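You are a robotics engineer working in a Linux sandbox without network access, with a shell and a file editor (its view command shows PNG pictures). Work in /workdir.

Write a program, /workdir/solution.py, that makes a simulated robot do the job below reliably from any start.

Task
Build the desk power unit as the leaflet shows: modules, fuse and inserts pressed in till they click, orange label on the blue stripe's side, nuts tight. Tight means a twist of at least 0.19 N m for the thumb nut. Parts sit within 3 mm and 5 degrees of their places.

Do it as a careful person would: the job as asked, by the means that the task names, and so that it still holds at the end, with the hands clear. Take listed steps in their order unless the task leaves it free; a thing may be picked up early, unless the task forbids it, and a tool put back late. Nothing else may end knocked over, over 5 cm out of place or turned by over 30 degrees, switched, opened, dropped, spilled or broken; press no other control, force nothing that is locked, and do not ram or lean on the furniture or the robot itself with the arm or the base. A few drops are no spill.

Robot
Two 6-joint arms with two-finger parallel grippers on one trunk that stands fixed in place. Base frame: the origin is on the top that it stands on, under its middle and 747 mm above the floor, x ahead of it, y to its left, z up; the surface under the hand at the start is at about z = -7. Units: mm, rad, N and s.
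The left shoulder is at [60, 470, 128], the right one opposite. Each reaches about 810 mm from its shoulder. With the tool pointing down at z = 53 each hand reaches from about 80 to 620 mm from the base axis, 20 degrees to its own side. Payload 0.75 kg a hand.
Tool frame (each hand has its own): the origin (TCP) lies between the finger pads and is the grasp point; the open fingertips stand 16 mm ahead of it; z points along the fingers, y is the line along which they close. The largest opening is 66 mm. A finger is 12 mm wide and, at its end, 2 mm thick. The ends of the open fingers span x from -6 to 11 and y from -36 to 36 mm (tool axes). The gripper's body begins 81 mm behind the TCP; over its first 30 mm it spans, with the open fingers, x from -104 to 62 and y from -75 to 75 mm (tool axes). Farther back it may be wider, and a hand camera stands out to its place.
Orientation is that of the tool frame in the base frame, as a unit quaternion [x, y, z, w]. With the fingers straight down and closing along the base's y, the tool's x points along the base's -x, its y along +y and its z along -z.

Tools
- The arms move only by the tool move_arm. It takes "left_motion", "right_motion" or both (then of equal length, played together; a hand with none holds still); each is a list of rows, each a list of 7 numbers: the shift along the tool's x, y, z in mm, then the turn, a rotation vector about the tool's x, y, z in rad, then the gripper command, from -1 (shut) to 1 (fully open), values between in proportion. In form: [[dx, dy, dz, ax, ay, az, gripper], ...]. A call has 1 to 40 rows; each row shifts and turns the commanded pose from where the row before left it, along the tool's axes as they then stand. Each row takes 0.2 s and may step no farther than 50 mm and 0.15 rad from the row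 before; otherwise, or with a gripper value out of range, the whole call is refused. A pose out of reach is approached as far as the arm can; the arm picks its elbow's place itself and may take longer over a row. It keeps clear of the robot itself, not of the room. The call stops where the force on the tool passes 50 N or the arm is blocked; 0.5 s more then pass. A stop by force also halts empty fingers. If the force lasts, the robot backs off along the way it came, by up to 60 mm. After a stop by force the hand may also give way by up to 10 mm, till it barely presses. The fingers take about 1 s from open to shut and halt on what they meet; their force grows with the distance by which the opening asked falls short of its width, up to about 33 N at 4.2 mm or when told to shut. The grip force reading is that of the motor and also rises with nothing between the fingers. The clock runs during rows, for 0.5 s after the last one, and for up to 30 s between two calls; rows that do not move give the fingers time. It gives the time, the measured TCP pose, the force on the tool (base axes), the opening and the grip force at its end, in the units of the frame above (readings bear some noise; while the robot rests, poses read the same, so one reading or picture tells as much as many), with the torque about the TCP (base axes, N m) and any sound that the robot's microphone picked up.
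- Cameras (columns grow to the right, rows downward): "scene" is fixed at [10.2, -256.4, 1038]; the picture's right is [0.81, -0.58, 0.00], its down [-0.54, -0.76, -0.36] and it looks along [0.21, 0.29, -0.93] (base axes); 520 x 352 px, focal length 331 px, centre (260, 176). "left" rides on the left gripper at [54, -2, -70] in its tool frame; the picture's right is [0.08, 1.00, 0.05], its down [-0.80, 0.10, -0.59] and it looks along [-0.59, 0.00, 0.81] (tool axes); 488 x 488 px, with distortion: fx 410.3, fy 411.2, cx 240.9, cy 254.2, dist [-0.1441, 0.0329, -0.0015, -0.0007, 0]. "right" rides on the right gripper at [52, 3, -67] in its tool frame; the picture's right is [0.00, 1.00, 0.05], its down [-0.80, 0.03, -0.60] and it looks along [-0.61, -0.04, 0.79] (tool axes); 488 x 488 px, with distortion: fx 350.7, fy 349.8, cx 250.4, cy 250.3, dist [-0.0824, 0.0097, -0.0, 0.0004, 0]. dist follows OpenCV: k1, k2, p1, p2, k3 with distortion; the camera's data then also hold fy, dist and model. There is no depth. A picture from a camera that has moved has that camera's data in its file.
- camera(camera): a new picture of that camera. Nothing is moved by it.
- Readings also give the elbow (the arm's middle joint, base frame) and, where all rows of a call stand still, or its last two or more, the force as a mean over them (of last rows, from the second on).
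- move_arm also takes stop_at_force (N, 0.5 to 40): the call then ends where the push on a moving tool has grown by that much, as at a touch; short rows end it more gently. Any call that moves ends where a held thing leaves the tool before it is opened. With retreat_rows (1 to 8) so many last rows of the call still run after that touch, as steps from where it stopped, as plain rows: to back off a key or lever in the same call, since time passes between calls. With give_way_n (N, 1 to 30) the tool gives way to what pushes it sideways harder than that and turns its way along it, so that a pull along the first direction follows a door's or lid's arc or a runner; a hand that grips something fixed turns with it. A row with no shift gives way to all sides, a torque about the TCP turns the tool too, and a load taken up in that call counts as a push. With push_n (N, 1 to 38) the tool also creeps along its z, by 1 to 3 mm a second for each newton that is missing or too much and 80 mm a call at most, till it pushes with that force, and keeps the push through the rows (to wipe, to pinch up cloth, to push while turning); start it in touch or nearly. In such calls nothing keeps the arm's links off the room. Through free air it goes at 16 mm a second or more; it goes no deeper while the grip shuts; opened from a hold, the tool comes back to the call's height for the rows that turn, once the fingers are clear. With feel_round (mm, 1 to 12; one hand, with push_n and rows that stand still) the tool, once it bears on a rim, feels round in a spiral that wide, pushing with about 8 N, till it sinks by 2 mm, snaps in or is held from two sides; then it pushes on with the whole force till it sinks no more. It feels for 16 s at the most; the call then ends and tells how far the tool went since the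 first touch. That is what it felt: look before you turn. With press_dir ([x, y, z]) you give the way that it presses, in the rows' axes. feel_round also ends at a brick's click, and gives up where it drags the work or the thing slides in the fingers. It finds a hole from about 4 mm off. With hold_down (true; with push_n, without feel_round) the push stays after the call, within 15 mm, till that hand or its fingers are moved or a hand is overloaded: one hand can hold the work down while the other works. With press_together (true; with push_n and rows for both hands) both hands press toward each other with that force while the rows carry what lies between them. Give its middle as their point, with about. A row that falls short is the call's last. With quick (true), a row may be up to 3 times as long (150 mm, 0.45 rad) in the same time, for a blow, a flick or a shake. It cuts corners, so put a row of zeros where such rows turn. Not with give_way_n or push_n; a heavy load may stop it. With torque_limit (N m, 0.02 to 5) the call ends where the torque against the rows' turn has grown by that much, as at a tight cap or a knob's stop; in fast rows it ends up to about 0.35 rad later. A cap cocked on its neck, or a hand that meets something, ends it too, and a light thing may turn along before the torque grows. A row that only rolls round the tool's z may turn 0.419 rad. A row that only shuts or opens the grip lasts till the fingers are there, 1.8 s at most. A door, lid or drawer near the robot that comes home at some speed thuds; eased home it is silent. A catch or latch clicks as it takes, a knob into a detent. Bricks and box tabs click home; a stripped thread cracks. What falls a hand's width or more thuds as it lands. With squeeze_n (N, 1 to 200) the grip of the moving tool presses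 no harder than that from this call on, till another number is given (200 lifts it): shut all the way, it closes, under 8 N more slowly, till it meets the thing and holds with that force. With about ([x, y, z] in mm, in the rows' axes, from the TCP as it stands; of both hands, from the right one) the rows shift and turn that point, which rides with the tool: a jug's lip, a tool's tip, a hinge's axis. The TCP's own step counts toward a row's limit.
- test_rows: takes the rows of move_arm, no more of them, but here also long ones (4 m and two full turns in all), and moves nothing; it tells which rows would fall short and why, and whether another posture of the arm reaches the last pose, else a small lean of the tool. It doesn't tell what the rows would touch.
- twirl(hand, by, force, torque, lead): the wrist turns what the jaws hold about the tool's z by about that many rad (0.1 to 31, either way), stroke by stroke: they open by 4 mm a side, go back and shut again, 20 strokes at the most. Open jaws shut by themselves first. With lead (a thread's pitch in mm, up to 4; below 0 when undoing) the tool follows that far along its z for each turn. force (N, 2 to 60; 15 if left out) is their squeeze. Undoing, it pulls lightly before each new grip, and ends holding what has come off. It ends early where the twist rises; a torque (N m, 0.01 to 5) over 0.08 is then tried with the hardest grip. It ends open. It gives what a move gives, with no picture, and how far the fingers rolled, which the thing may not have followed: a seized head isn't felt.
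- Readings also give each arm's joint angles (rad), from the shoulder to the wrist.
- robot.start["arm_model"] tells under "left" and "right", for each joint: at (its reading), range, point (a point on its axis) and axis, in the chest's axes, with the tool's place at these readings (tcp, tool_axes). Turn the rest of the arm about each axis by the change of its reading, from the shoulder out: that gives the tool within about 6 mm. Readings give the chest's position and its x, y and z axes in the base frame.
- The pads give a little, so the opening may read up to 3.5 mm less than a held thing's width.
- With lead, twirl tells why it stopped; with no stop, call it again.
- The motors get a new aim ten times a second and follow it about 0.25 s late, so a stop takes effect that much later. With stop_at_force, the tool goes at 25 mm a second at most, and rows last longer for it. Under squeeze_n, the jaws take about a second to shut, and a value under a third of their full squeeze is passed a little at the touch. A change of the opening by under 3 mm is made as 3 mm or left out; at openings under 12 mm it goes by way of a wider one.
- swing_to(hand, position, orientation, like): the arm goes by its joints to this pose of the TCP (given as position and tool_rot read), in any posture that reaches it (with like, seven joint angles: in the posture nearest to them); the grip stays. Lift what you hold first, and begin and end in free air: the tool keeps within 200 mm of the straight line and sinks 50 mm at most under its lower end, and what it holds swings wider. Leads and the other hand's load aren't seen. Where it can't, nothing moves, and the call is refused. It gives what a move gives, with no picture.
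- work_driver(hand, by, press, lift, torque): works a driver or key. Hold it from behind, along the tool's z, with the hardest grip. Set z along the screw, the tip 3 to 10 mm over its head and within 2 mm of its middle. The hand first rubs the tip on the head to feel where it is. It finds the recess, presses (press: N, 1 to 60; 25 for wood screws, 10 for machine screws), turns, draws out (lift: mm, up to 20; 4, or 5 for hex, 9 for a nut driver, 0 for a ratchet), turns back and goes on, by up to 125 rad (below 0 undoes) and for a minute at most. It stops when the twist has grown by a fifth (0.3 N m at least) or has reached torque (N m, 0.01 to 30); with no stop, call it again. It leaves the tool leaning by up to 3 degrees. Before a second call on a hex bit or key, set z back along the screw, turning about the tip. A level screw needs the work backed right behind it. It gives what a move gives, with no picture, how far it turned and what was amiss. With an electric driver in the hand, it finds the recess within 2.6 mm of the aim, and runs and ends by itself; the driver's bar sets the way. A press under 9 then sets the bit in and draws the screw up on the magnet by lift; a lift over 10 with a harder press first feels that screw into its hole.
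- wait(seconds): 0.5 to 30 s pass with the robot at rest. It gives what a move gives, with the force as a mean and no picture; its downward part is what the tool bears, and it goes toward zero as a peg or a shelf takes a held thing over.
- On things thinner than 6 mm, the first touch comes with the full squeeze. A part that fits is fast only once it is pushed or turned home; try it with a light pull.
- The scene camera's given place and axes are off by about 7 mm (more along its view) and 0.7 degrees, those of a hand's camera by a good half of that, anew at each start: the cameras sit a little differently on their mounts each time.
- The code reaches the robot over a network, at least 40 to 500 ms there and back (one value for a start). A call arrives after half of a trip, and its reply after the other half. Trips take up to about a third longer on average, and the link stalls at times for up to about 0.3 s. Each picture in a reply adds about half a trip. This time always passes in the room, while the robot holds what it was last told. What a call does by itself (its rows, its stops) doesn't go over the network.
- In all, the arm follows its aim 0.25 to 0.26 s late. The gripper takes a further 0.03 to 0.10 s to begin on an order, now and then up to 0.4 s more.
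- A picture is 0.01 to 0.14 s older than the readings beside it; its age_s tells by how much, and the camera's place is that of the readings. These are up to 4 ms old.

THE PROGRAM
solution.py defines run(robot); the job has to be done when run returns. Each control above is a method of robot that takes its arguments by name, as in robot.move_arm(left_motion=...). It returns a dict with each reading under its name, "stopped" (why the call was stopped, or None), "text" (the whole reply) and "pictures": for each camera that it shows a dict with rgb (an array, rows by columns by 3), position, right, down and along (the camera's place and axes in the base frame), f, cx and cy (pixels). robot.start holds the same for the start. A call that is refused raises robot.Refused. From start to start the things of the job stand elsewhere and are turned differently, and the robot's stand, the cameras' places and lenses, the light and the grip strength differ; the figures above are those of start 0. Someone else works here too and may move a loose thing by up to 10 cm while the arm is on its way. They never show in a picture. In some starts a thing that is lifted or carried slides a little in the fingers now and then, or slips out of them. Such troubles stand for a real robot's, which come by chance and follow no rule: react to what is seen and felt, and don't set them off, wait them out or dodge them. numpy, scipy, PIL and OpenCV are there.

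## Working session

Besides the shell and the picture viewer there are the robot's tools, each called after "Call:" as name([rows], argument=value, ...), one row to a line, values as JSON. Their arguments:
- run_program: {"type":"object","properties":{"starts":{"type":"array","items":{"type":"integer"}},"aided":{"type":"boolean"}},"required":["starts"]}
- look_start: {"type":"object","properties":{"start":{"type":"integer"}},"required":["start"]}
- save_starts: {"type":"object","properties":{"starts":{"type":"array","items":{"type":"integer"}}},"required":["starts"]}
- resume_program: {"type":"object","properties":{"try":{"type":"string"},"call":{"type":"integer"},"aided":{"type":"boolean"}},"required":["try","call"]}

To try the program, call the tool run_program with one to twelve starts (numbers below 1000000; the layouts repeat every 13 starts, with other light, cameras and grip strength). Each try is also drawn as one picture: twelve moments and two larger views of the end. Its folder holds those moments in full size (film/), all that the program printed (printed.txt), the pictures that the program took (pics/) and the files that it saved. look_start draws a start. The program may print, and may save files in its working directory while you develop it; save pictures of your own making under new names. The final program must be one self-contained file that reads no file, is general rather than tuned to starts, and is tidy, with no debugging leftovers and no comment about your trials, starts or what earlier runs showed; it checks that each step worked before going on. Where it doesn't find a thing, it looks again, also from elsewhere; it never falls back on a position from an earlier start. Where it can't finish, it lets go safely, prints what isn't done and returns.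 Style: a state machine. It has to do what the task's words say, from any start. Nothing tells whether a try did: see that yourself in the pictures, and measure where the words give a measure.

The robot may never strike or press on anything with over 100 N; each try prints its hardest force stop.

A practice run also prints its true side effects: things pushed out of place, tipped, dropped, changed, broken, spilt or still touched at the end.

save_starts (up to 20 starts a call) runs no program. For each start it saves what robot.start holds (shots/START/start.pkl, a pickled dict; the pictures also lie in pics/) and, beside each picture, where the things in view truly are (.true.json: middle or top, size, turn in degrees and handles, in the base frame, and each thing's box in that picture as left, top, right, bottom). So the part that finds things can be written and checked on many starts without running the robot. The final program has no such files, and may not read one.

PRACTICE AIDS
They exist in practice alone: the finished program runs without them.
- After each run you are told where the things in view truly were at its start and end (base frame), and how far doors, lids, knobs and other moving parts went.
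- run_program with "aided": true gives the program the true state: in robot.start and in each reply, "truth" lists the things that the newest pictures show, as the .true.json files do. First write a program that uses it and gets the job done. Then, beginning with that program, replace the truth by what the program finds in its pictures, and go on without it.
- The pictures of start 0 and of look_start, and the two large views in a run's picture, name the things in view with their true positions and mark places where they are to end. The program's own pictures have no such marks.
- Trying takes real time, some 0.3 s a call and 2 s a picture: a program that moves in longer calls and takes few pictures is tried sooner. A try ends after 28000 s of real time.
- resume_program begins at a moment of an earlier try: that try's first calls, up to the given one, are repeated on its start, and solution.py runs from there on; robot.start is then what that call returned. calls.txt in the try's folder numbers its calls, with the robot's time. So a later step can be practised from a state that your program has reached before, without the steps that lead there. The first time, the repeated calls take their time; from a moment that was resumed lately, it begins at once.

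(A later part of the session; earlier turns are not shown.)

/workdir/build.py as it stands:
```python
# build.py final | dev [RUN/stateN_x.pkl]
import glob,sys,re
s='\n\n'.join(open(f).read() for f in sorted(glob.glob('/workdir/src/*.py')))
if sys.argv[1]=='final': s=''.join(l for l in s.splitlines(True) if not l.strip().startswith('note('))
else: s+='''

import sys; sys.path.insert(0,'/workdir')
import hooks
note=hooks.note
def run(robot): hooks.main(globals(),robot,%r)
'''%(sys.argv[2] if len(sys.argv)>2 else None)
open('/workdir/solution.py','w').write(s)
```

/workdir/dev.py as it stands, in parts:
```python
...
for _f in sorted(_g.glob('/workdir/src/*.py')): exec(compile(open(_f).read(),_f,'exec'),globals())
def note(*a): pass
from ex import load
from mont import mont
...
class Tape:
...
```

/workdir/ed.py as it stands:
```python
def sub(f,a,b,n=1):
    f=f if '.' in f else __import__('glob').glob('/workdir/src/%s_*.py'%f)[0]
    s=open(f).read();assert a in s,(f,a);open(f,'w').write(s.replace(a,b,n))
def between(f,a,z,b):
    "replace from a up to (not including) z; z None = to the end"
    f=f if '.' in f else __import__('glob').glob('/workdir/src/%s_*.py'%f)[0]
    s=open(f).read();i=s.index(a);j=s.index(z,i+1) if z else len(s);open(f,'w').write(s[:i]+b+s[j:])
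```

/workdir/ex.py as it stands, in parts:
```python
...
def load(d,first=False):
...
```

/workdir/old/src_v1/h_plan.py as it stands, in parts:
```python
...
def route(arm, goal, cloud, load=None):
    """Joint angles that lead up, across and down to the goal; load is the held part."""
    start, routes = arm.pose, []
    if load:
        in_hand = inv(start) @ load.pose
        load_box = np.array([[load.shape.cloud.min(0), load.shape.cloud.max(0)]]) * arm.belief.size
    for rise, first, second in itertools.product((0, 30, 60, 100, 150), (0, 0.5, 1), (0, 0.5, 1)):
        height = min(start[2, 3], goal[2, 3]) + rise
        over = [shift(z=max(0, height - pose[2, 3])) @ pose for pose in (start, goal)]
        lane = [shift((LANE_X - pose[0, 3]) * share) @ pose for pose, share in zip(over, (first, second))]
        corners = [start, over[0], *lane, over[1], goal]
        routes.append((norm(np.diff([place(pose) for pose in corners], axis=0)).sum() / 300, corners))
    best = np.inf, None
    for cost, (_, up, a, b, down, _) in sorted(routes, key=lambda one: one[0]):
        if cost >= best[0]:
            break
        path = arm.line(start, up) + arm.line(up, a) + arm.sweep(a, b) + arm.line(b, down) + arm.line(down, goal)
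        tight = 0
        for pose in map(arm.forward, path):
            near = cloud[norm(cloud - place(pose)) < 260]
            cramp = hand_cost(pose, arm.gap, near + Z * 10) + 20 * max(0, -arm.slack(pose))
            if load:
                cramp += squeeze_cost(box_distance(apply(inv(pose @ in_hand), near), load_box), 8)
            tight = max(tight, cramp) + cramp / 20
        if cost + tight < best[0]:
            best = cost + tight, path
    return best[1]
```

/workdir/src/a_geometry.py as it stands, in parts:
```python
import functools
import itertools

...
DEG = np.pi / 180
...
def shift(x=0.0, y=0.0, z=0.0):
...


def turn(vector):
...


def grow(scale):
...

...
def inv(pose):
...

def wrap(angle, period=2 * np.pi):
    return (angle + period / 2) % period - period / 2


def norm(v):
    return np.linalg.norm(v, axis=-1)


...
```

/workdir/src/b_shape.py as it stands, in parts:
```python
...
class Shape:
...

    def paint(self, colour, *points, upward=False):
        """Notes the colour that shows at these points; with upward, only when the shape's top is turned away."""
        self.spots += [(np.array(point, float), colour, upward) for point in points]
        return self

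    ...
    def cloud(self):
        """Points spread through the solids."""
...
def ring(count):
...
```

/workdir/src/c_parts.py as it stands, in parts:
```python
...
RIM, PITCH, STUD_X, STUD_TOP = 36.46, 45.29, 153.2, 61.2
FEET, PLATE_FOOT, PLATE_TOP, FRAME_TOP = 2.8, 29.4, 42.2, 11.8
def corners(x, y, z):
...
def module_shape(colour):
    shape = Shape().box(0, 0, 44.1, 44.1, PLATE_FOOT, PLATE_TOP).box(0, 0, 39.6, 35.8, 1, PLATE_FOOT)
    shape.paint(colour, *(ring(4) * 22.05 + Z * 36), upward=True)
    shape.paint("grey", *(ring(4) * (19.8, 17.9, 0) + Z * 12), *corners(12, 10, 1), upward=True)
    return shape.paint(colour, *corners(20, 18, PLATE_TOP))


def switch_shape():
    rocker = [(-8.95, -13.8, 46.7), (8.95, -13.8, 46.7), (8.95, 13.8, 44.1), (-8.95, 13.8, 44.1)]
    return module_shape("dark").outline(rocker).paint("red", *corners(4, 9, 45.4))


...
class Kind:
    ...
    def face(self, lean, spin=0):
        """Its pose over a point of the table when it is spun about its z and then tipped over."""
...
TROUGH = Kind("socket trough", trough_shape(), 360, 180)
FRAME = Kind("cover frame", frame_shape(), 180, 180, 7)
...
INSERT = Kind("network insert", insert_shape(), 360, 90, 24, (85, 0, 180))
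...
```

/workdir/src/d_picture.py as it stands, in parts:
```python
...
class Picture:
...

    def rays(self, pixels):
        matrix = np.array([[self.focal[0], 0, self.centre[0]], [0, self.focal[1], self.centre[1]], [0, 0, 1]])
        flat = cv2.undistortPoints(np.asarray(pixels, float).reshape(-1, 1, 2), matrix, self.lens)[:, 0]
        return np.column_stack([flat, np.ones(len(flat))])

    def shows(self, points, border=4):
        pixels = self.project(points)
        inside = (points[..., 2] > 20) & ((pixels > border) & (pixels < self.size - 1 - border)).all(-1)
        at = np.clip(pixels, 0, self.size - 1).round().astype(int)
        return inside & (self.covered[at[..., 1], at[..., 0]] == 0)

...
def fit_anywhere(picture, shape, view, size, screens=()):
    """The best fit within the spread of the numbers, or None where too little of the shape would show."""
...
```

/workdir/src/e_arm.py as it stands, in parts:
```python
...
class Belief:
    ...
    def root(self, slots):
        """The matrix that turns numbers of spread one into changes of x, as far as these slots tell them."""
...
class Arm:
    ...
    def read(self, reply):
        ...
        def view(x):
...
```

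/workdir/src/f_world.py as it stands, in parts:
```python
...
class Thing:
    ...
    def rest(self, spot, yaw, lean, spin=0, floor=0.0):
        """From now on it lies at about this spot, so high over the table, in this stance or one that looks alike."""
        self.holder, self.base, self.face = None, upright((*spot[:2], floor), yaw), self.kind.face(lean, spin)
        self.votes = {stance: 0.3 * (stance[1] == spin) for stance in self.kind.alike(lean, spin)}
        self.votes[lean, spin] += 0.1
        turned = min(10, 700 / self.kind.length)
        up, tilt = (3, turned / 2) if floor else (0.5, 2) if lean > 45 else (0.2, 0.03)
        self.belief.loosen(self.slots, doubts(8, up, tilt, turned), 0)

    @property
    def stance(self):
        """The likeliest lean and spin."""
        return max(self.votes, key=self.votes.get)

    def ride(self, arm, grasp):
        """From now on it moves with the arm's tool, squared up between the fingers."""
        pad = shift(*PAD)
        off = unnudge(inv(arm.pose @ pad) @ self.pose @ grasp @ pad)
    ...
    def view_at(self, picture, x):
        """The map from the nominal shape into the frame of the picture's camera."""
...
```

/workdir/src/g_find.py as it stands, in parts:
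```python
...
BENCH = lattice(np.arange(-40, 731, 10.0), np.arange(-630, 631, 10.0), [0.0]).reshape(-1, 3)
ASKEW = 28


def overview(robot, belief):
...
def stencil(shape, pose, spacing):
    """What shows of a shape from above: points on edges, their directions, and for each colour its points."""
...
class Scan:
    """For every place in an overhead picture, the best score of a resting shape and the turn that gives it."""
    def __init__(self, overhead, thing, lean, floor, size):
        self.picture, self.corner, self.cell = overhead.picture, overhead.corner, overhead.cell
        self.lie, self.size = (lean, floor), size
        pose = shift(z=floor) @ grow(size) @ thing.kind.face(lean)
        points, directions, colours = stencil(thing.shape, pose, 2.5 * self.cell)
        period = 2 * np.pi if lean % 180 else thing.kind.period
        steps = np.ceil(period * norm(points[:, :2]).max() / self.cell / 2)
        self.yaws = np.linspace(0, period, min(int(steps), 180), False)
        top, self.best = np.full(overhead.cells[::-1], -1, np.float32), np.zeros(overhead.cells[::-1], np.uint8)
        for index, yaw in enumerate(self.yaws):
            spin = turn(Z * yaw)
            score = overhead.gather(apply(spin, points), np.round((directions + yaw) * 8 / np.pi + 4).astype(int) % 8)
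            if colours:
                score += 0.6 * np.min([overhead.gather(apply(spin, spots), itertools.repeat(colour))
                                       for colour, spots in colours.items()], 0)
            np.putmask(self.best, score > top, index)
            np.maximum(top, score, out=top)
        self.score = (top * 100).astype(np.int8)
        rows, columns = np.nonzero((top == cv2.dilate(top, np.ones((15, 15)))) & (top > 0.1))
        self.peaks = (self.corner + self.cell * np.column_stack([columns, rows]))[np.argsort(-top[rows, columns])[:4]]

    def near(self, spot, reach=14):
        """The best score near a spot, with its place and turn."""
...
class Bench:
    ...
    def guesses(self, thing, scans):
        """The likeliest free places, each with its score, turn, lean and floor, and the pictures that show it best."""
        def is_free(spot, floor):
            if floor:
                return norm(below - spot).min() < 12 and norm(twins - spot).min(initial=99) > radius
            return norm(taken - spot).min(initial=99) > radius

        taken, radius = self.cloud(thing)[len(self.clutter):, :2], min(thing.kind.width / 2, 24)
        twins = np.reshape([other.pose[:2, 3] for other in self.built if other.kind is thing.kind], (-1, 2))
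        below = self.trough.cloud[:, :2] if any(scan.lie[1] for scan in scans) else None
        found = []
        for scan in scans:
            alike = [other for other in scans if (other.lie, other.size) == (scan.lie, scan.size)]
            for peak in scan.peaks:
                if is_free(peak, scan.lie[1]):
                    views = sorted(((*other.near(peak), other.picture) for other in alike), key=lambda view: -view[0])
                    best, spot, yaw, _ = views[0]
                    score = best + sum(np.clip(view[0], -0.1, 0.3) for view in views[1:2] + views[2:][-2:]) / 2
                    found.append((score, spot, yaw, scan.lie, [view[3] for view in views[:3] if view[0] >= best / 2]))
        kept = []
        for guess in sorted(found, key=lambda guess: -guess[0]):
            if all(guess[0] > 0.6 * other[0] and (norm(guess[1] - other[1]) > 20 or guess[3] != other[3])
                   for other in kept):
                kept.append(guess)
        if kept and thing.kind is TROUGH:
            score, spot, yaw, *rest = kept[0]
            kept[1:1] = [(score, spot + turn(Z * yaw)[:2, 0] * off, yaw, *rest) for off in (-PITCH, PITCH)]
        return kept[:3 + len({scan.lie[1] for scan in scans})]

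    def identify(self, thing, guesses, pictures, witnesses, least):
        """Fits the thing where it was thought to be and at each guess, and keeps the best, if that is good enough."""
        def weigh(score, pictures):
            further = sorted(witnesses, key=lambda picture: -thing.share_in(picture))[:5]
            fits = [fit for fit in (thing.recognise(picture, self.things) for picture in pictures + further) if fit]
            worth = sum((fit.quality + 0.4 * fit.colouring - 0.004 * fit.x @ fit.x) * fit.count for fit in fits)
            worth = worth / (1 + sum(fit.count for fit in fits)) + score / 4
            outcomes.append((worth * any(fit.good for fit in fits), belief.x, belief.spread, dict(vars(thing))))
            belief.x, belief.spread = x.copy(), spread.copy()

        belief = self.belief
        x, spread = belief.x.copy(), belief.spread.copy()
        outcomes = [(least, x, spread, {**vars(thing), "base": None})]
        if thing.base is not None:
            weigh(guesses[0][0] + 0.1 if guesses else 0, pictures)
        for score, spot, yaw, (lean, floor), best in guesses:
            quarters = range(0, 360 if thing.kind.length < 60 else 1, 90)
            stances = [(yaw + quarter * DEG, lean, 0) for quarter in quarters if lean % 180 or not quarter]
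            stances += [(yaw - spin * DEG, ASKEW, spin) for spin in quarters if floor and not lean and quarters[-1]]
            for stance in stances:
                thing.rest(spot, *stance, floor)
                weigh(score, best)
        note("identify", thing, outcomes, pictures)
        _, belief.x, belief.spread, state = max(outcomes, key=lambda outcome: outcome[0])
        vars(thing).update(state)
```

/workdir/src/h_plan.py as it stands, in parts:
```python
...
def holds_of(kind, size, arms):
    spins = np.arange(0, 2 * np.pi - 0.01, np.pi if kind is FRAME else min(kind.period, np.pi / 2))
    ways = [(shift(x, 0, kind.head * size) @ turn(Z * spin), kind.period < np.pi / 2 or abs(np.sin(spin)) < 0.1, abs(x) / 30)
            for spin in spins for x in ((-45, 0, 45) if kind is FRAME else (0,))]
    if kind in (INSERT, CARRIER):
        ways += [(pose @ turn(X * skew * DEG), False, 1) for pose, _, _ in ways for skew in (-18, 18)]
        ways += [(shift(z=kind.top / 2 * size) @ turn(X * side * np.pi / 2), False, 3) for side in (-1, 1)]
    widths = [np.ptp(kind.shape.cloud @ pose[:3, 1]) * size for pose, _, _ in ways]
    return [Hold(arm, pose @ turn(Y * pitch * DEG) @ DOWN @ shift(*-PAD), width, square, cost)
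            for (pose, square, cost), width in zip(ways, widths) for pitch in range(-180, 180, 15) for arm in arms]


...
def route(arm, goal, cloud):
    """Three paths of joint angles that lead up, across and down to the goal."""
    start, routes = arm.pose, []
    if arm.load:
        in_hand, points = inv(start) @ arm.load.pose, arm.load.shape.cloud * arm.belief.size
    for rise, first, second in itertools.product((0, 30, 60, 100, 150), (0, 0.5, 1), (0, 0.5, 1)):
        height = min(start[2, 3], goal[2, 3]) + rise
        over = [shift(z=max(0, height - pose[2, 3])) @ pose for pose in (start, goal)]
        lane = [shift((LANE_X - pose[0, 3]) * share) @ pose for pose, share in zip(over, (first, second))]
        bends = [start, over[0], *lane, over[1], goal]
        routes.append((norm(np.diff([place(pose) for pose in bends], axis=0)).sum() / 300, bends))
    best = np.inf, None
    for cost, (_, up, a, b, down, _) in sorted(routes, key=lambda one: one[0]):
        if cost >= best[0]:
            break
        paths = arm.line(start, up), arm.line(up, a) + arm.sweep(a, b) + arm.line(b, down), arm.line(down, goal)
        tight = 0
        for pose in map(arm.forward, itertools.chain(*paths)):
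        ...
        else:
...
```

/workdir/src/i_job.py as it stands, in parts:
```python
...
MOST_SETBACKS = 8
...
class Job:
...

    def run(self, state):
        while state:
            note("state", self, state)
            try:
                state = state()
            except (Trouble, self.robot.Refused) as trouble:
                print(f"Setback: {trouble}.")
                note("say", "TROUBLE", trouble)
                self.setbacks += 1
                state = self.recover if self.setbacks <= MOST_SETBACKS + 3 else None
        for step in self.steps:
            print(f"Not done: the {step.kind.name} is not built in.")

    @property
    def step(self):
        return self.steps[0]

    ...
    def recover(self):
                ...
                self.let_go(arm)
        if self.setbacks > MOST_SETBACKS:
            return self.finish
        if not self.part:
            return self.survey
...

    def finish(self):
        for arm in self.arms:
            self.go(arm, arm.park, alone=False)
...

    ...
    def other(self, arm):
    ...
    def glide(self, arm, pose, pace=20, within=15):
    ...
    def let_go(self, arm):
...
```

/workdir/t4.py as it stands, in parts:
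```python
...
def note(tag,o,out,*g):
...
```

View /workdir/v/m.png

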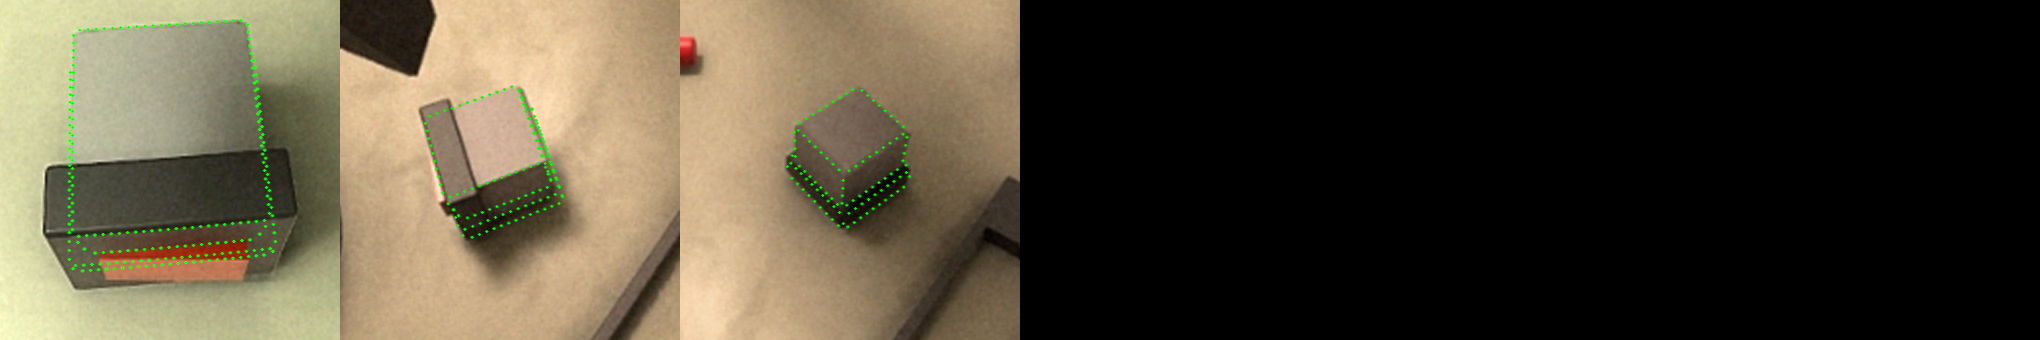

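```bash
cd /workdir && cat > t5.py <<'EOF'
import sys
src=open('t4.py').read().replace("T=Tape(","""
_S=dev.Scan.__init__
def init(s,oh,thing,lean,floor,size):
    _S(s,oh,thing,lean,floor,size)
    pose=shift(z=floor)@grow(size)@thing.kind.face(lean);p,d,c=stencil(thing.shape,pose,2.5*s.cell)
    print('    scan',lean,floor,len(p),{k:len(v) for k,v in c.items()},[(pk.round().tolist(),s.near(pk)[0]) for pk in s.peaks[:2]])
dev.Scan.__init__=init
T=Tape(""")
exec(src)
EOF
python t5.py 027_start1002 92-95 99-108
```

```text
    scan 0 0 76 {np.str_('dark'): 4, np.str_('red'): 4} [([92.0, 41.0], np.float64(0.14))]
    scan 84 0 58 {np.str_('dark'): 1, np.str_('grey'): 1, np.str_('red'): 4} [([428.0, 71.0], np.float64(0.18)), ([120.0, 54.0], np.float64(0.16))]
    scan 180 0 92 {np.str_('grey'): 4} [([427.0, 157.0], np.float64(0.33)), ([291.0, 130.0], np.float64(0.33))]
   | 0.79@128,59,0 y118 {180/0:3.2 180/90:3.6 180/180:2.8 180/270:3.2} | 0.75
92-95 1s [([118.0, 51.0, 18.0], 30.0, 85)] 177.3893243375699
    scan 0 0 46 {np.str_('dark'): 4, np.str_('red'): 4} [([96.0, 39.0], np.float64(0.11))]
    scan 84 0 35 {np.str_('dark'): 1, np.str_('grey'): 1, np.str_('red'): 4} [([426.0, 27.0], np.float64(0.13)), ([121.0, 55.0], np.float64(0.13))]
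    scan 180 0 56 {np.str_('grey'): 4} [([267.0, 108.0], np.float64(0.38)), ([170.0, -70.0], np.float64(0.38))]
    scan 0 0 46 {np.str_('dark'): 4, np.str_('red'): 4} [([-25.0, 294.0], np.float64(0.1))]
    scan 84 0 35 {np.str_('dark'): 1, np.str_('grey'): 1, np.str_('red'): 4} [([-20.0, 291.0], np.float64(0.15)), ([197.0, -45.0], np.float64(0.12))]
    scan 180 0 56 {np.str_('grey'): 4} [([204.0, -32.0], np.float64(0.42)), ([335.0, 328.0], np.float64(0.37))]
    scan 0 0 48 {np.str_('dark'): 4, np.str_('red'): 4} [([423.0, -67.0], np.float64(0.13)), ([378.0, -147.0], np.float64(0.11))]
    scan 84 0 37 {np.str_('dark'): 1, np.str_('grey'): 1, np.str_('red'): 4} [([125.0, 53.0], np.float64(0.22)), ([161.0, -125.0], np.float64(0.14))]
    scan 180 0 58 {np.str_('grey'): 4} [([165.0, -109.0], np.float64(0.49)), ([123.0, 57.0], np.float64(0.46))]
   | 1.01@123,57,0 y-156 {180/0:10.1 180/90:7.4 180/180:9.8 180/270:7.4} | 0.95@267,70,0 y-117 (180, 0) | 0.75
99-108 2s [([118.0, 51.0, 18.0], 30.0, 85)] 179.0866967393947
```

```bash
cd /workdir && cp -r src old/src_v5 && cat > e3.py <<'EOF'
from ed import *
sub('c','''    shape.paint(colour, *(ring(4) * 22.05 + Z * 36), upward=True)
    shape.paint("grey", *(ring(4) * (19.8, 17.9, 0) + Z * 12), *corners(12, 10, 1), upward=True)
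''','''    shape.paint(colour, *(ring(4) * 22.05 + Z * 36), *corners(10, 20.5, PLATE_FOOT), tipped=True)
    shape.paint("grey", *(ring(4) * (19.8, 17.9, 0) + Z * 12), tipped=True)
''')
sub('c','.paint("red", *corners(4, 9, 45.4))','.paint("red", *corners(3, 8, PLATE_TOP))')
sub('b','''upward=False):
        """Notes the colour that shows at these points; with upward, only when the shape's top is turned away."""''','''tipped=False):
        """Notes the colour that shows at these points; with tipped, it counts only when the shape's top is turned away."""''')
sub('b','upward','tipped',99)
EOF
python e3.py; python t5.py 027_start1002 92-95 99-108 235-243 | grep -v "scan 0"; cp v/m.png v/m1.png; python t4.py 027_start1006 397-404 404-407 502-510
```

```text
    scan 84 0 58 {np.str_('dark'): 1, np.str_('grey'): 1} [([119.0, 53.0], np.float64(0.56)), ([236.0, 84.0], np.float64(0.51))]
    scan 180 0 92 {np.str_('dark'): 4} [([291.0, 130.0], np.float64(0.33)), ([264.0, 108.0], np.float64(0.31))]
   | 1.27@119,52,0 y32 {84/0:7.9 84/90:5.5 84/180:7.4 84/270:5.1} | 1.17@119,52,0 y-147 (84, 0) | 0.80@119,52,0 y122 (84, 90) | 0.75
92-95 2s [([118.0, 51.0, 18.0], 30.0, 85)] 85.09547939447104
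    scan 84 0 35 {np.str_('dark'): 1, np.str_('grey'): 1} [([163.0, -72.0], np.float64(0.52)), ([121.0, 55.0], np.float64(0.51))]
    scan 180 0 56 {np.str_('dark'): 4} [([156.0, -105.0], np.float64(0.37)), ([290.0, 136.0], np.float64(0.33))]
    scan 84 0 35 {np.str_('dark'): 1, np.str_('grey'): 1} [([342.0, 340.0], np.float64(0.46)), ([271.0, 91.0], np.float64(0.38))]
    scan 180 0 56 {np.str_('dark'): 4} [([342.0, 342.0], np.float64(0.41)), ([204.0, -29.0], np.float64(0.37))]
    scan 84 0 37 {np.str_('dark'): 1, np.str_('grey'): 1} [([123.0, 53.0], np.float64(0.55)), ([272.0, 75.0], np.float64(0.5))]
    scan 180 0 58 {np.str_('dark'): 4} [([281.0, 108.0], np.float64(0.46)), ([130.0, 40.0], np.float64(0.42))]
   | 1.27@123,52,0 y25 {84/0:10.9 84/90:9.3 84/180:9.9 84/270:9.0} | 0.96@129,39,0 y-156 (180, 0) | 0.85@-26,346,0 y-96 (84, 0) | 0.81@123,52,0 y-64 (84, 90)
99-108 4s [([118.0, 51.0, 18.0], 30.0, 85)] 84.87061792978103
    scan 84 0 37 {np.str_('dark'): 1, np.str_('grey'): 1} [([342.0, 339.0], np.float64(0.46)), ([-30.0, 348.0], np.float64(0.39))]
    scan 84 40 37 {np.str_('dark'): 1, np.str_('grey'): 1} [([208.0, -15.0], np.float64(0.4)), ([15.0, 281.0], np.float64(0.4))]
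    scan 84 12 37 {np.str_('dark'): 1, np.str_('grey'): 1} [([335.0, 321.0], np.float64(0.46)), ([193.0, -38.0], np.float64(0.38))]
    scan 84 52 37 {np.str_('dark'): 1, np.str_('grey'): 1} [([159.0, 395.0], np.float64(0.41)), ([26.0, 263.0], np.float64(0.4))]
    scan 84 24 37 {np.str_('dark'): 1, np.str_('grey'): 1} [([329.0, 305.0], np.float64(0.47)), ([-1.0, 310.0], np.float64(0.4))]
    scan 180 0 58 {np.str_('dark'): 4} [([344.0, 343.0], np.float64(0.41)), ([266.0, 83.0], np.float64(0.36))]
    scan 180 40 58 {np.str_('dark'): 4} [([260.0, 58.0], np.float64(0.42)), ([320.0, 272.0], np.float64(0.4))]
    scan 180 12 58 {np.str_('dark'): 4} [([217.0, -6.0], np.float64(0.39)), ([262.0, 72.0], np.float64(0.37))]
    scan 180 52 58 {np.str_('dark'): 4} [([255.0, 49.0], np.float64(0.45)), ([220.0, -13.0], np.float64(0.42))]
    scan 180 24 58 {np.str_('dark'): 4} [([211.0, -20.0], np.float64(0.41)), ([327.0, 297.0], np.float64(0.39))]
    scan 84 0 35 {np.str_('dark'): 1, np.str_('grey'): 1} [([171.0, -73.0], np.float64(0.51)), ([271.0, 108.0], np.float64(0.48))]
    scan 84 40 35 {np.str_('dark'): 1, np.str_('grey'): 1} [([248.0, 122.0], np.float64(0.48)), ([175.0, -35.0], np.float64(0.48))]
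    scan 84 12 35 {np.str_('dark'): 1, np.str_('grey'): 1} [([171.0, -61.0], np.float64(0.5)), ([267.0, 110.0], np.float64(0.48))]
    scan 84 52 35 {np.str_('dark'): 1, np.str_('grey'): 1} [([246.0, 124.0], np.float64(0.47)), ([175.0, -26.0], np.float64(0.44))]
    scan 84 24 35 {np.str_('dark'): 1, np.str_('grey'): 1} [([173.0, -49.0], np.float64(0.5)), ([264.0, 113.0], np.float64(0.48))]
    scan 180 0 55 {np.str_('dark'): 4} [([156.0, -106.0], np.float64(0.34)), ([290.0, 136.0], np.float64(0.34))]
    scan 180 40 55 {np.str_('dark'): 4} [([271.0, 138.0], np.float64(0.43)), ([257.0, 113.0], np.float64(0.42))]
    scan 180 12 55 {np.str_('dark'): 4} [([283.0, 138.0], np.float64(0.37)), ([196.0, 167.0], np.float64(0.33))]
    scan 180 52 55 {np.str_('dark'): 4} [([269.0, 141.0], np.float64(0.41)), ([255.0, 115.0], np.float64(0.39))]
    scan 180 24 55 {np.str_('dark'): 4} [([278.0, 138.0], np.float64(0.42)), ([262.0, 110.0], np.float64(0.37))]
    scan 84 0 36 {np.str_('dark'): 1, np.str_('grey'): 1} [([270.0, 76.0], np.float64(0.53)), ([-23.0, 270.0], np.float64(0.45))]
    scan 84 40 36 {np.str_('dark'): 1, np.str_('grey'): 1} [([9.0, 199.0], np.float64(0.53)), ([167.0, -116.0], np.float64(0.48))]
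    scan 84 12 36 {np.str_('dark'): 1, np.str_('grey'): 1} [([265.0, 65.0], np.float64(0.51)), ([-13.0, 250.0], np.float64(0.49))]
    scan 84 52 36 {np.str_('dark'): 1, np.str_('grey'): 1} [([19.0, 179.0], np.float64(0.55)), ([160.0, 357.0], np.float64(0.52))]
    scan 84 24 36 {np.str_('dark'): 1, np.str_('grey'): 1} [([-4.0, 229.0], np.float64(0.53)), ([261.0, 55.0], np.float64(0.5))]
    scan 180 0 57 {np.str_('dark'): 4} [([279.0, 108.0], np.float64(0.44)), ([348.0, 355.0], np.float64(0.42))]
    scan 180 40 57 {np.str_('dark'): 4} [([172.0, -114.0], np.float64(0.52)), ([270.0, 65.0], np.float64(0.46))]
    scan 180 12 57 {np.str_('dark'): 4} [([277.0, 94.0], np.float64(0.47)), ([165.0, -109.0], np.float64(0.43))]
    scan 180 52 57 {np.str_('dark'): 4} [([174.0, -116.0], np.float64(0.51)), ([265.0, 51.0], np.float64(0.46))]
    scan 180 24 57 {np.str_('dark'): 4} [([272.0, 83.0], np.float64(0.49)), ([167.0, -111.0], np.float64(0.48))]
   | 1.20@199,169,0 y128 {180/0:9.6 180/90:12.9 180/180:9.2 180/270:12.9} | 0.93@279,107,0 y-112 (180, 0) | 0.88@-29,347,0 y-85 (84, 0) | 0.86@203,157,0 y-138 (84, 0)
235-243 8s [([194.0, 166.0, 17.0], 46.0, 175)] 178.60365598514187
   | 1.25@203,220,0 y90 {84/0:12.0 84/90:8.9 84/180:14.4 84/270:8.9} | 1.13@204,192,0 y92 (84, 180) | 0.91@203,220,0 y0 (84, 270) | 0.87@204,192,0 y2 (84, 90)
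397-404 7s [([200.0, 220.0, 16.0], -84.0, 85)] 84.31974633706713
   | 0.99@202,218,0 y95 {84/0:4.4 84/90:3.2 84/180:6.2 84/270:3.2} | 0.75 | 0.00@202,218,0 y-174 (84, 0) | 0.00@202,218,0 y-84 (84, 0)
404-407 3s [([200.0, 220.0, 16.0], -84.0, 85)] 84.63199777642464
   | 1.04@377,-7,52 y0 {180/0:3.9 180/90:3.0 180/180:3.6 180/270:3.0} | 0.94@382,22,52 y-9 (84, 0) | 0.93@372,76,12 y-9 (84, 0) | 0.91@365,-46,24 y0 (180, 0)
502-510 12s [([359.0, 72.0, 52.0], -95.0, 38)] 176.54142635860254
```

```bash
cd /workdir && cat > e4.py <<'EOF'
from ed import *
between('g','''        kept = []
        for guess in sorted(found''','''    def identify''','''        kept, usual, most = [], thing.kind.leans[0], 3 + len({scan.lie[1] for scan in scans})
        for score, spot, yaw, lie, views in sorted(found, key=lambda guess: -guess[0]):
            rivals = [other for other in kept if other[3][0] in (lie[0], usual)]
            if (sum(other[3][0] == lie[0] for other in kept) < (most if lie[0] == usual else 2)
                    and all(score > 0.6 * other[0] and (norm(spot - other[1]) > 20 or lie != other[3]) for other in rivals)):
                kept.append((score, spot, yaw, lie, views))
        if kept and thing.kind is TROUGH:
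            score, spot, yaw, *rest = kept[0]
            kept[2:] = [(score, spot + turn(Z * yaw)[:2, 0] * off, yaw, *rest) for off in (-PITCH, PITCH)]
        return kept

''')
sub('g','''                thing.rest(spot, *stance, floor)
                weigh(score, best)''','''                thing.rest(spot, *stance, floor)
                weigh(score - 0.5 * bool(floor and lean and thing.kind.length > 40), best)''')
EOF
python e4.py; python t4.py 027_start1002 92-95 99-108 235-243 | grep -v "scan 0"; cp v/m.png v/m1.png; python t4.py 027_start1006 397-404 404-407 502-510; python -c "
import cv2,numpy as np
cv2.imwrite('v/m.png',np.hstack([cv2.imread('v/m1.png')[:,:1020],cv2.imread('v/m.png')[:,:1020]]))"
```

```text
   | 1.27@119,52,0 y32 {84/0:7.9 84/90:5.5 84/180:7.4 84/270:5.1} | 1.17@119,52,0 y-147 (84, 0) | 0.80@119,52,0 y122 (84, 90) | 0.75
92-95 3s [([118.0, 51.0, 18.0], 30.0, 85)] 85.09547939447104
   | 1.27@123,52,0 y25 {84/0:10.9 84/90:9.3 84/180:9.9 84/270:9.0} | 0.96@129,39,0 y-156 (180, 0) | 0.85@-26,346,0 y-96 (84, 0) | 0.81@123,52,0 y-64 (84, 90)
99-108 4s [([118.0, 51.0, 18.0], 30.0, 85)] 84.87061792978103
   | 1.20@199,169,0 y128 {180/0:9.6 180/90:12.9 180/180:9.2 180/270:12.9} | 1.00@372,-145,12 y82 (28, 270) | 1.00@372,-145,12 y-98 (28, 90) | 0.99@404,-79,24 y86 (28, 90)
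235-243 10s [([194.0, 166.0, 17.0], 46.0, 175)] 178.60365598514187
   | 1.25@203,220,0 y90 {84/0:12.0 84/90:8.9 84/180:14.4 84/270:8.9} | 1.13@204,192,0 y92 (84, 180) | 1.02@346,-30,40 y171 (28, 90) | 0.91@203,220,0 y0 (84, 270)
397-404 9s [([200.0, 220.0, 16.0], -84.0, 85)] 84.31974633706713
   | 0.99@202,218,0 y95 {84/0:4.4 84/90:3.2 84/180:6.2 84/270:3.2} | 0.75 | 0.00@202,218,0 y-174 (84, 0) | 0.00@202,218,0 y-84 (84, 0)
404-407 4s [([200.0, 220.0, 16.0], -84.0, 85)] 84.63199777642464
   | 1.03@352,69,24 y-10 (28, 270) | 0.99@349,66,12 y-18 (28, 270) | 0.97@359,87,40 y-18 (28, 270) | 0.91@377,-7,52 y0 (180, 0)
502-510 10s [([359.0, 72.0, 52.0], -95.0, 38)] 31.319089692165264
```

View /workdir/v/m.png

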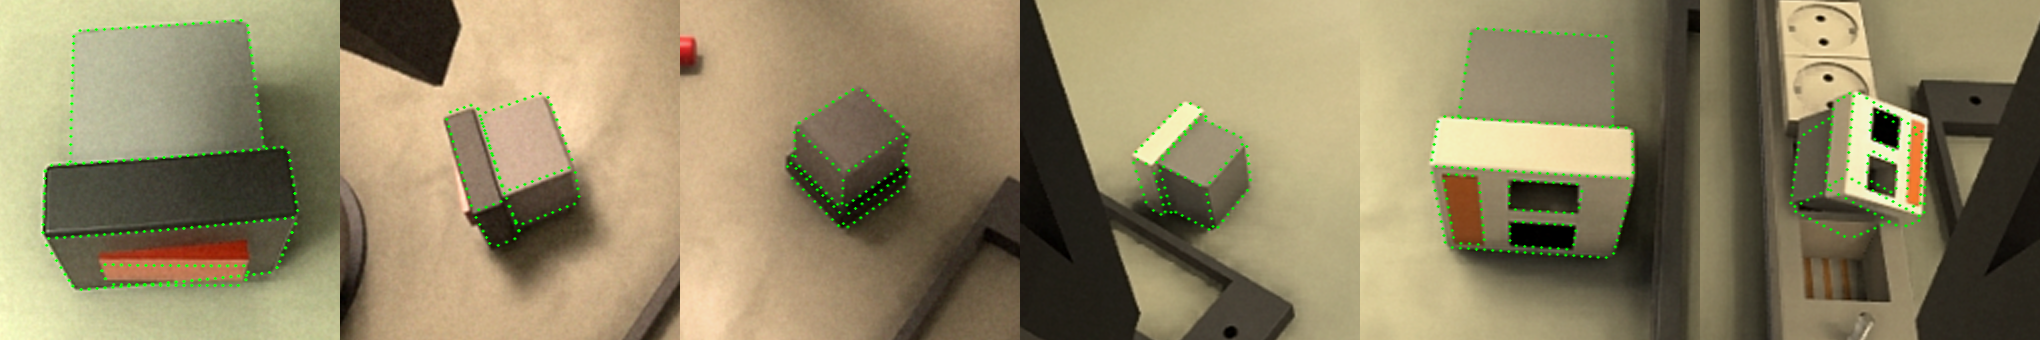

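```bash
cd /workdir && cat > e5.py <<'EOF'
from ed import *
sub('g','''weigh(score - 0.5 * bool(floor and lean and thing.kind.length > 40), best)''','''weigh(score - 0.5 * bool(floor and stance[1] and thing.kind.length > 40), best)''')
EOF
python e5.py; (python t_find.py 13 14 15 16 17 18 > v/f1.txt 2>&1 &) ; python t_find.py 19 20 21 22 23 24 > v/f2.txt 2>&1; sleep 15; cat v/f1.txt v/f2.txt; cat fake.py
```

```text
13 13+22s sz-0.012 covF136 socT125/105 leaL127/70(d32 y-0 s0) parH140 swiM130 datM104(d15 y-1 s0) chaM132 socM137 socM131 fusM101(d13 y89 s0) netI124 netI120 fusC111 thuN123 thuN93
14 12+24s sz-0.008 covF124 socT124/104 leaL139/72 parH138 swiM134 datM145 chaM136 socM142 socM139 fusM119 netI117 netI115 fusC120 thuN118 thuN99
15 9+20s sz-0.007 covF134 socT130/117 leaL147/45 parH135 swiM145 datM146 chaM134 socM143 socM136 fusM108/0(d6 y-90 s0) netI131 netI123/0 fusC127 thuN134/0 thuN108/0
16 14+20s sz-0.000 covF129 socT130/113 leaL133/84 parH148/91 swiM145 datM143 chaM144 socM140 socM136 fusM119/0 netI133 netI122 fusC123/0 thuN128 thuN109/82
17 12+19s sz-0.002 covF130 socT126/113 leaL138/63 parH132/0 swiM131(d2 y180 s0) datM134 chaM135 socM138 socM125 fusM122 netI120 netI118 fusC119 thuN121 thuN101/0
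18 12+24s sz-0.007 covF133 socT119/105 leaL135/65 parH140 swiM139 datM144 chaM145 socM138 socM135 fusM122/73 netI126/0 netI120/0 fusC124 thuN122 thuN115
19 13+19s sz-0.004 covF135 socT131/114 leaL139/58 parH136 swiM137 datM137 chaM140 socM138 socM136 fusM116 netI118 netI99 fusC121(d5 y-15 s0) thuN122 thuN102/96
20 12+20s sz-0.002 covF127 socT130/110 leaL120/114 parH152 swiM129 datM143 chaM140 socM138 socM135 fusM123 netI126 netI121 fusC121/44 thuN125 thuN106
21 12+25s sz-0.003 covF131/109 socT134/117 leaL135/133 parH145 swiM135(d3 y180 s0) datM130 chaM138 socM139 socM138 fusM121 netI118 netI116 fusC119 thuN110/89 thuN107/97
22 14+25s sz-0.009 covF127 socT134/115 leaL141/64 parH144 swiM143 datM147 chaM148 socM147 socM136 fusM124 netI125 netI120 fusC124 thuN123 thuN119
23 10+19s sz-0.014 covF129 socT132/117 leaL142/61 parH147 swiM144 datM137 chaM143 socM135 socM134 fusM127 netI116 netI99 fusC117 thuN126 thuN116
24 13+21s sz+0.004 covF136 socT131/112 leaL140/69 parH151 swiM138 datM140 chaM127 socM146 socM129 fusM138 netI124 netI112/0 fusC123/0 thuN119 thuN114
# dev: kinematic stand-in with blind vision for smoke tests:  python fake.py START(13..24)
import sys,os,numpy as np,dev,hooks
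from dev import util,tool,nudge,place,norm,Rotation
n=int(sys.argv[1]);T=dev.survey(n)[3] if n>12 else util.truth(n)
g={'__name__':'sol'};exec(compile(open('/workdir/solution.py').read(),'solution.py','exec'),g)
class Fake:
    Refused=type('Refused',(Exception,),{})
    def __init__(s,n): s.start=util.start(n);s.r=dict(s.start);s.r['pictures']={};s.r['stopped']=None;s.T={h:tool(s.start,h) for h in('left','right')}
    def camera(s,camera): return {'pictures':{camera:s.start['pictures'][camera]}}
    def move_arm(s,**k):
        st=hooks.STATE[0];s.r['heard']='snap' if st=='press' else None;s.r['stopped']='torque' if 'torque_limit' in k else None
        for h in s.T:
            for row in k.get(h+'_motion',[]):
                assert norm(np.array(row[:3]))<=50 and(norm(np.array(row[3:6]))<=.15 or norm(np.array(row[:5]))<1e-6 and abs(row[5])<.419),row
                s.T[h]=s.T[h]@nudge(np.array(row[:6]));s.r[h+'_finger_gap']=33+33*row[6] if row[6]>-1 else 24.3 if st=='tighten' else J[0].leg.hold.width;s.r['time']+=.2
            s.r[h+'_position']=place(s.T[h]);s.r[h+'_tool_rot']=Rotation.from_matrix(s.T[h][:3,:3]).as_quat();s.r[h+'_ft_torque']=[0,0,.5*(s.r[h+'_finger_gap']<26)]
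        s.r['time']+=.8;return dict(s.r)
J=[];init=g['Job'].__init__
def i2(s,r): init(s,r);J.append(s);s.belief.x[1]=[t for t in T if t['name']=='cover frame'][0]['size'][0]/338
g['Job'].__init__=i2;g['DEAD_BAND']*=0
def search(s,things,*a,**k):
    for o in things:
        if o.base is None:
            t=[t for t in T if t['name']==o.kind.name][0];T.remove(t);c,y,_=dev.trest(t)
            if t['name']=='leaflet': s.belief.x[2]=t['size'][0]/425;c=c+19*np.array([np.cos(y),np.sin(y),0])
            o.rest(c,y,o.kind.leans[0])
g['Bench'].search=search;g['Bench'].carve_clutter=lambda s,p:0;g['Thing'].track=lambda *a:True
g['Thing'].recognise=lambda *a:type('F',(),{'good':True});hooks.save=lambda *a:0;hooks.Log.put=lambda *a:0
d='/tmp/fake_start%d'%n;os.makedirs(d,exist_ok=True);os.chdir(d)
g['run'](Fake(n))
```

```bash
cd /workdir; awk 'length>120{print FILENAME":"FNR": "$0}' src/*.py; python -m pyflakes --version; for f in $(grep -ohP 'def \K\w+' src/*.py | sort -u); do n=$(cat src/*.py | grep -w $f | grep -v "note(" | wc -l); [ $n -lt 2 ] && echo unused $f; done; for f in $(grep -ohP 'self\.\K\w+' src/*.py | sort -u); do n=$(cat src/*.py | grep -v "note(" | grep -ow $f | wc -l); [ $n -lt 2 ] && echo unused attr $f; done; cat ex.py | head -40
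```

```text
src/b_shape.py:16:         """Notes the colour that shows at these points; with tipped, it counts only when the shape's top is turned away."""
src/e_arm.py:153:         """The least angle left to a joint's stop, a straight elbow or wrist, or an elbow that swings out past the base."""
src/f_world.py:75:         fit = fit_anywhere(picture, self.shape, lambda x: self.view_at(picture, belief.x + root @ x), root.shape[1], screens)
src/f_world.py:109:                 note("say", "   slid", fit.quality, slid.quality, (slid.root @ slid.x)[self.slots] * [1, 1, 1, 57, 57, 57])
src/g_find.py:100:         low, high = (np.maximum((spot + side * reach - self.corner) / self.cell, 0).round().astype(int) for side in (-1, 1))
src/g_find.py:185:                     and all(score > 0.6 * other[0] and (norm(spot - other[1]) > 20 or lie != other[3]) for other in rivals)):
src/h_plan.py:64:     ways = [(shift(x, 0, kind.head * size) @ turn(Z * spin), kind.period < np.pi / 2 or abs(np.sin(spin)) < 0.1, abs(x) / 30)
src/h_plan.py:117:                              (np.minimum(room, 150) - reach.max(0) / 9, 2), (np.minimum(room, 90) - abs(own - 380) / 6, 1)):
src/h_plan.py:162:                 cramp += squeeze_cost(box_distance(apply(inv(pose @ in_hand), near), np.array([[points.min(0), points.max(0)]])), 8)
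src/i_job.py:381:         spots = [spot @ turn(Z * spin) @ turn(Y * pitch * DEG) for spin in (0, np.pi) for pitch in (0, -10, 10, -20, 20)]
unused rays
unused wrap
# exploration helpers
import pickle,time
from kin import *
class Log:
    def __init__(s,robot): s.r=robot;s.start=robot.start;s.Refused=robot.Refused;s.f=open('log.pkl','wb');s.count=0;s.put('start',{},robot.start)
    def put(s,n,k,r):
        import cv2
        r=dict(r);r['pictures']={c:{**p,'rgb':cv2.imencode('.png',p['rgb'])[1]} for c,p in r.get('pictures',{}).items()}
        pickle.dump((n,k,r),s.f);s.f.flush()
    def note(s,*a): pickle.dump(('note',a,{}),s.f)
    def __getattr__(s,n):
        def f(**k):
            r=getattr(s.r,n)(**k);s.put(n,k,r);s.count+=1;return r
        return f
def load(d,first=False):
    import cv2
    out=[];f=open(d+'/log.pkl','rb')
    while True:
        try: x=pickle.load(f)
        except Exception: return out
        for p in x[2].get('pictures',{}).values(): p['rgb']=cv2.imdecode(p['rgb'],1)
        out.append(x)
        if first and x[1].get('camera')=='scene': return out
class Arm:
    def __init__(s,robot,h):
        s.robot=robot;s.h=h;s.r=robot.start;s.cmd=pose(s.r,h);s.g=1
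    def play(s,poses,g=None,**k):
        if g is not None: s.g=g
        rows=[];p,R=s.cmd
        for q,Q in poses:
            rows.append([float(x) for x in [*(R.T@(q-p)),*Rot.from_matrix(R.T@Q).as_rotvec(),s.g]]);p,R=q,Q
        for i in range(0,len(rows),40):
            s.r=s.robot.move_arm(**{s.h+'_motion':rows[i:i+40]},**k)
            if s.r['stopped']: print('STOP',s.r['stopped']);break
        s.cmd=(p,R);s.robot.note('cmd',s.h,p,R)
        return s.r
    def line(s,p1,R1=None,g=None,step=30,astep=.13,rest=0,**k):
        p0,R0=s.cmd;p1=np.array(p1,float)
        if R1 is None: R1=R0
        rv=Rot.from_matrix(R0.T@R1).as_rotvec()
python3.13: No module named pyflakes
```

```bash
cd /workdir && python s.py 027_start5; du -sh runs; df -h /workdir | tail -1
```

```text
##### 027_start51
fusec@454 t858 r1/11.8 REL r-46/8.6 d19 f14 i14 i13 d20 f14 i14 i7 c5 PRE snap c0 q0.54
thumn@574 t1078 l0/2.0 d13 d8 c6 TIG c1 q0.64
END left 0 cpu 127
##### 027_start52
thumn@624 t1115 r15/2.7 BAD#636thu
    !!the thumb nut sits badly in the fingers r15/2.7 BAD#656thu
    !!the thumb nut sits badly in the fingers r15/2.7 d8 c6 TIG c0 q0.41
END left 0 cpu 106
##### 027_start54
sockm@134 t246 l-15/4.3 d31 f2 c1 PRE snap [181  5 : the force on the tool passed its limit at 50 N ] c0 q0.60
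thumn@669 t1214 r15/2.7 d12 d13 f7 c7 TIG c-0 q0.55
END left 0 cpu 123
##### 027_start58
netwi@408 t830 r-4/10.9 HUN r-25/27.9 REL r-40/7.8 d12 i3 c1 PRE snap c-0 q0.47
fusec@517 t1084 r-31/6.8 d16 i14 i14 d16 i11 i12 d19 f5 c3 PRE snap c0 q0.59
END left 0 cpu 156
5.5G	runs
/dev/vda        252G  7.0G   75G   9% /
```

```bash
cd /workdir && cat > e6.py <<'EOF'
from ed import *
sub('a','import functools','''"""Builds the desk power unit: six modules, two network inserts, the fuse carrier, the cover frame and two nuts.

Each thing is found by fitting the edges of its shape to the pictures. The same fits correct the arms' errors, so that
a held part is lined up with its seat by sight. The class Job at the end is the state machine that does the work.
"""

import functools''')
between('a','def wrap(','def norm(','')
sub('dev.py','def note(*a): pass','def note(*a): pass\ndef wrap(angle, period=2 * np.pi): return (angle + period / 2) % period - period / 2')
between('d','    def rays(','    def shows(','')
sub('b','''"""Notes the colour that shows at these points; with tipped, it counts only when the shape's top is turned away."""''','''"""Notes the colour at these points; with tipped, it counts only while the shape's top is turned away."""''')
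sub('e','''"""The least angle left to a joint's stop, a straight elbow or wrist, or an elbow that swings out past the base."""''','''"""The least angle left to a joint's stop, a straight elbow or wrist, or an elbow out beyond the base."""''')
sub('f','''        fit = fit_anywhere(picture, self.shape, lambda x: self.view_at(picture, belief.x + root @ x), root.shape[1], screens)
''','''        fit = fit_anywhere(picture, self.shape, lambda x: self.view_at(picture, belief.x + root @ x),
                           root.shape[1], screens)
''')
sub('g','''        low, high = (np.maximum((spot + side * reach - self.corner) / self.cell, 0).round().astype(int) for side in (-1, 1))
''','''        low, high = np.maximum((spot + [[-reach], [reach]] - self.corner) / self.cell, 0).round().astype(int)
''')
between('g','''        found = []
        for scan in scans:''','''    def identify''','''        found = []
        for scan in scans:
            alike = [other for other in scans if other.how == scan.how]
            for peak in scan.peaks:
                if is_free(peak, scan.floor):
                    views = sorted(((*other.near(peak), other.picture) for other in alike), key=lambda view: -view[0])
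                    best, spot, yaw, _ = views[0]
                    score = best + sum(np.clip(view[0], -0.1, 0.3) for view in views[1:2] + views[2:][-2:]) / 2
                    pictures = [view[3] for view in views[:3] if view[0] >= best / 2]
                    found.append(Guess(score, spot, yaw, scan.lean, scan.floor, pictures))
        kept, usual, most = [], thing.kind.leans[0], 3 + len({scan.floor for scan in scans})
        for guess in sorted(found, key=lambda guess: -guess.score):
            alike = [other for other in kept if other.lean == guess.lean]
            is_new = all(norm(guess.spot - other.spot) > 20 or guess.floor != other.floor for other in alike)
            is_likely = all(guess.score > 0.6 * other.score for other in kept if other.lean in (guess.lean, usual))
            if is_new and is_likely and len(alike) < (most if guess.lean == usual else 2):
                kept.append(guess)
        if kept and thing.kind is TROUGH:
            along = turn(Z * kept[0].yaw)[:2, 0]
            kept[2:] = [kept[0]._replace(spot=kept[0].spot + along * off) for off in (-PITCH, PITCH)]
        return kept

''')
sub('g','if any(scan.lie[1] for scan in scans)','if any(scan.floor for scan in scans)')
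sub('g','''        self.lie, self.size = (lean, floor), size
''','''        self.lean, self.floor, self.how = lean, floor, (lean, floor, size)
''')
sub('g','''        """The likeliest free places, each with its score, turn, lean and floor, and the pictures that show it best."""''','''        """The likeliest places for the thing that no other thing has taken."""''')
sub('g','ASKEW = 28\n','ASKEW = 28\nGuess = collections.namedtuple("Guess", "score spot yaw lean floor pictures")\n')
sub('a','import functools\n','import collections\nimport functools\n')
between('h','    ways = [(shift(x, 0, kind.head','    if kind in (INSERT','''    is_round = kind.period < np.pi / 2
    ways = [(shift(x, 0, kind.head * size) @ turn(Z * spin), is_round or abs(np.sin(spin)) < 0.1, abs(x) / 30)
            for spin in spins for x in ((-45, 0, 45) if kind is FRAME else (0,))]
''')
sub('h','''(np.minimum(room, 150) - reach.max(0) / 9, 2), (np''','''(np.minimum(room, 150) - reach.max(0) / 9, 2),
                             (np''')
sub('h','''        in_hand, points = inv(start) @ arm.load.pose, arm.load.shape.cloud * arm.belief.size
''','''        in_hand, points = inv(start) @ arm.load.pose, arm.load.shape.cloud * arm.belief.size
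        load_box = np.array([[points.min(0), points.max(0)]])
''')
sub('h','np.array([[points.min(0), points.max(0)]])), 8)','load_box), 8)')
sub('i','''        spots = [spot @ turn(Z * spin) @ turn(Y * pitch * DEG) for spin in (0, np.pi) for pitch in (0, -10, 10, -20, 20)]
''','''        spots = [spot @ turn(Z * spin) @ turn(Y * pitch * DEG)
                 for spin in (0, np.pi) for pitch in (0, -10, 10, -20, 20)]
''')
between('i','    def run(self, state):','    @property','''    def run(self, state):
        while state:
            note("state", self, state)
            try:
                state = state()
            except (Trouble, self.robot.Refused, np.linalg.LinAlgError) as trouble:
                print(f"Setback: {trouble}.")
                note("say", "TROUBLE", trouble)
                self.setbacks += 1
                if state == self.give_up:
                    break
                state = self.recover if self.setbacks <= MOST_SETBACKS + 2 else self.give_up
        for step in self.steps:
            print(f"Not done: the {step.kind.name} is not built in.")

''')
sub('i','''        if self.setbacks > MOST_SETBACKS:
            return self.finish
''','''        if self.setbacks > MOST_SETBACKS or not self.steps:
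            return self.finish
''')
sub('i','''    def finish(self):
''','''    def give_up(self):
        """Sets what is still held straight down, and takes the hands away."""
        for arm in self.arms:
            if arm.load:
                drop = arm.load.cloud[:, 2].min() - self.belief.table
                arm.load = None
                arm.glide(shift(z=-drop) @ arm.pose, pace=5, stop_at_force=12)
                self.let_go(arm)
        self.finish()

    def finish(self):
        """Takes both hands clear of the work."""
''')
EOF
python e6.py && awk 'length>120{print FILENAME":"FNR": "$0}' src/*.py; python build.py dev && (python fake.py 19 & python fake.py 14; wait) ; tail -n 2 /tmp/fake_start19/out.txt /tmp/fake_start14/out.txt; python t4.py 027_start1002 92-95; python t_find.py 19
```

```text
src/f_world.py:110:                 note("say", "   slid", fit.quality, slid.quality, (slid.root @ slid.x)[self.slots] * [1, 1, 1, 57, 57, 57])
==> /tmp/fake_start19/out.txt <==
== finish  call 622 t1004 cpu24
END left 0 cpu 24

==> /tmp/fake_start14/out.txt <==
== finish  call 649 t1058 cpu24
END left 0 cpu 24Traceback (most recent call last):
  File "/workdir/t4.py", line 20, in <module>
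    j.part.base=None;t0=time.time();j.bench.search([j.part],pics,True,j.floors)
                                    ~~~~~~~~~~~~~~^^^^^^^^^^^^^^^^^^^^^^^^^^^^^
  File "/workdir/src/g_find.py", line 161, in search
    self.identify(thing, self.guesses(thing, scans[thing.kind]), pictures, witnesses, least)
    ~~~~~~~~~~~~~^^^^^^^^^^^^^^^^^^^^^^^^^^^^^^^^^^^^^^^^^^^^^^^^^^^^^^^^^^^^^^^^^^^^^^^^^^^
  File "/workdir/src/g_find.py", line 210, in identify
    for score, spot, yaw, (lean, floor), best in guesses:
        ^^^^^^^^^^^^^^^^^^^^^^^^^^^^^^^^^^^^^
ValueError: too many values to unpack (expected 5)
Traceback (most recent call last):
  File "/workdir/t_find.py", line 10, in <module>
    W.search(W.things[:3],P[-1:],witnesses=P[:-1],least=.95);t1=time.time();W.search(W.missing,P[:-1]);out=[]
    ~~~~~~~~^^^^^^^^^^^^^^^^^^^^^^^^^^^^^^^^^^^^^^^^^^^^^^^^
  File "/workdir/src/g_find.py", line 161, in search
    self.identify(thing, self.guesses(thing, scans[thing.kind]), pictures, witnesses, least)
    ~~~~~~~~~~~~~^^^^^^^^^^^^^^^^^^^^^^^^^^^^^^^^^^^^^^^^^^^^^^^^^^^^^^^^^^^^^^^^^^^^^^^^^^^
  File "/workdir/src/g_find.py", line 210, in identify
    for score, spot, yaw, (lean, floor), best in guesses:
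        ^^^^^^^^^^^^^^^^^^^^^^^^^^^^^^^^^^^^^
ValueError: too many values to unpack (expected 5)
```

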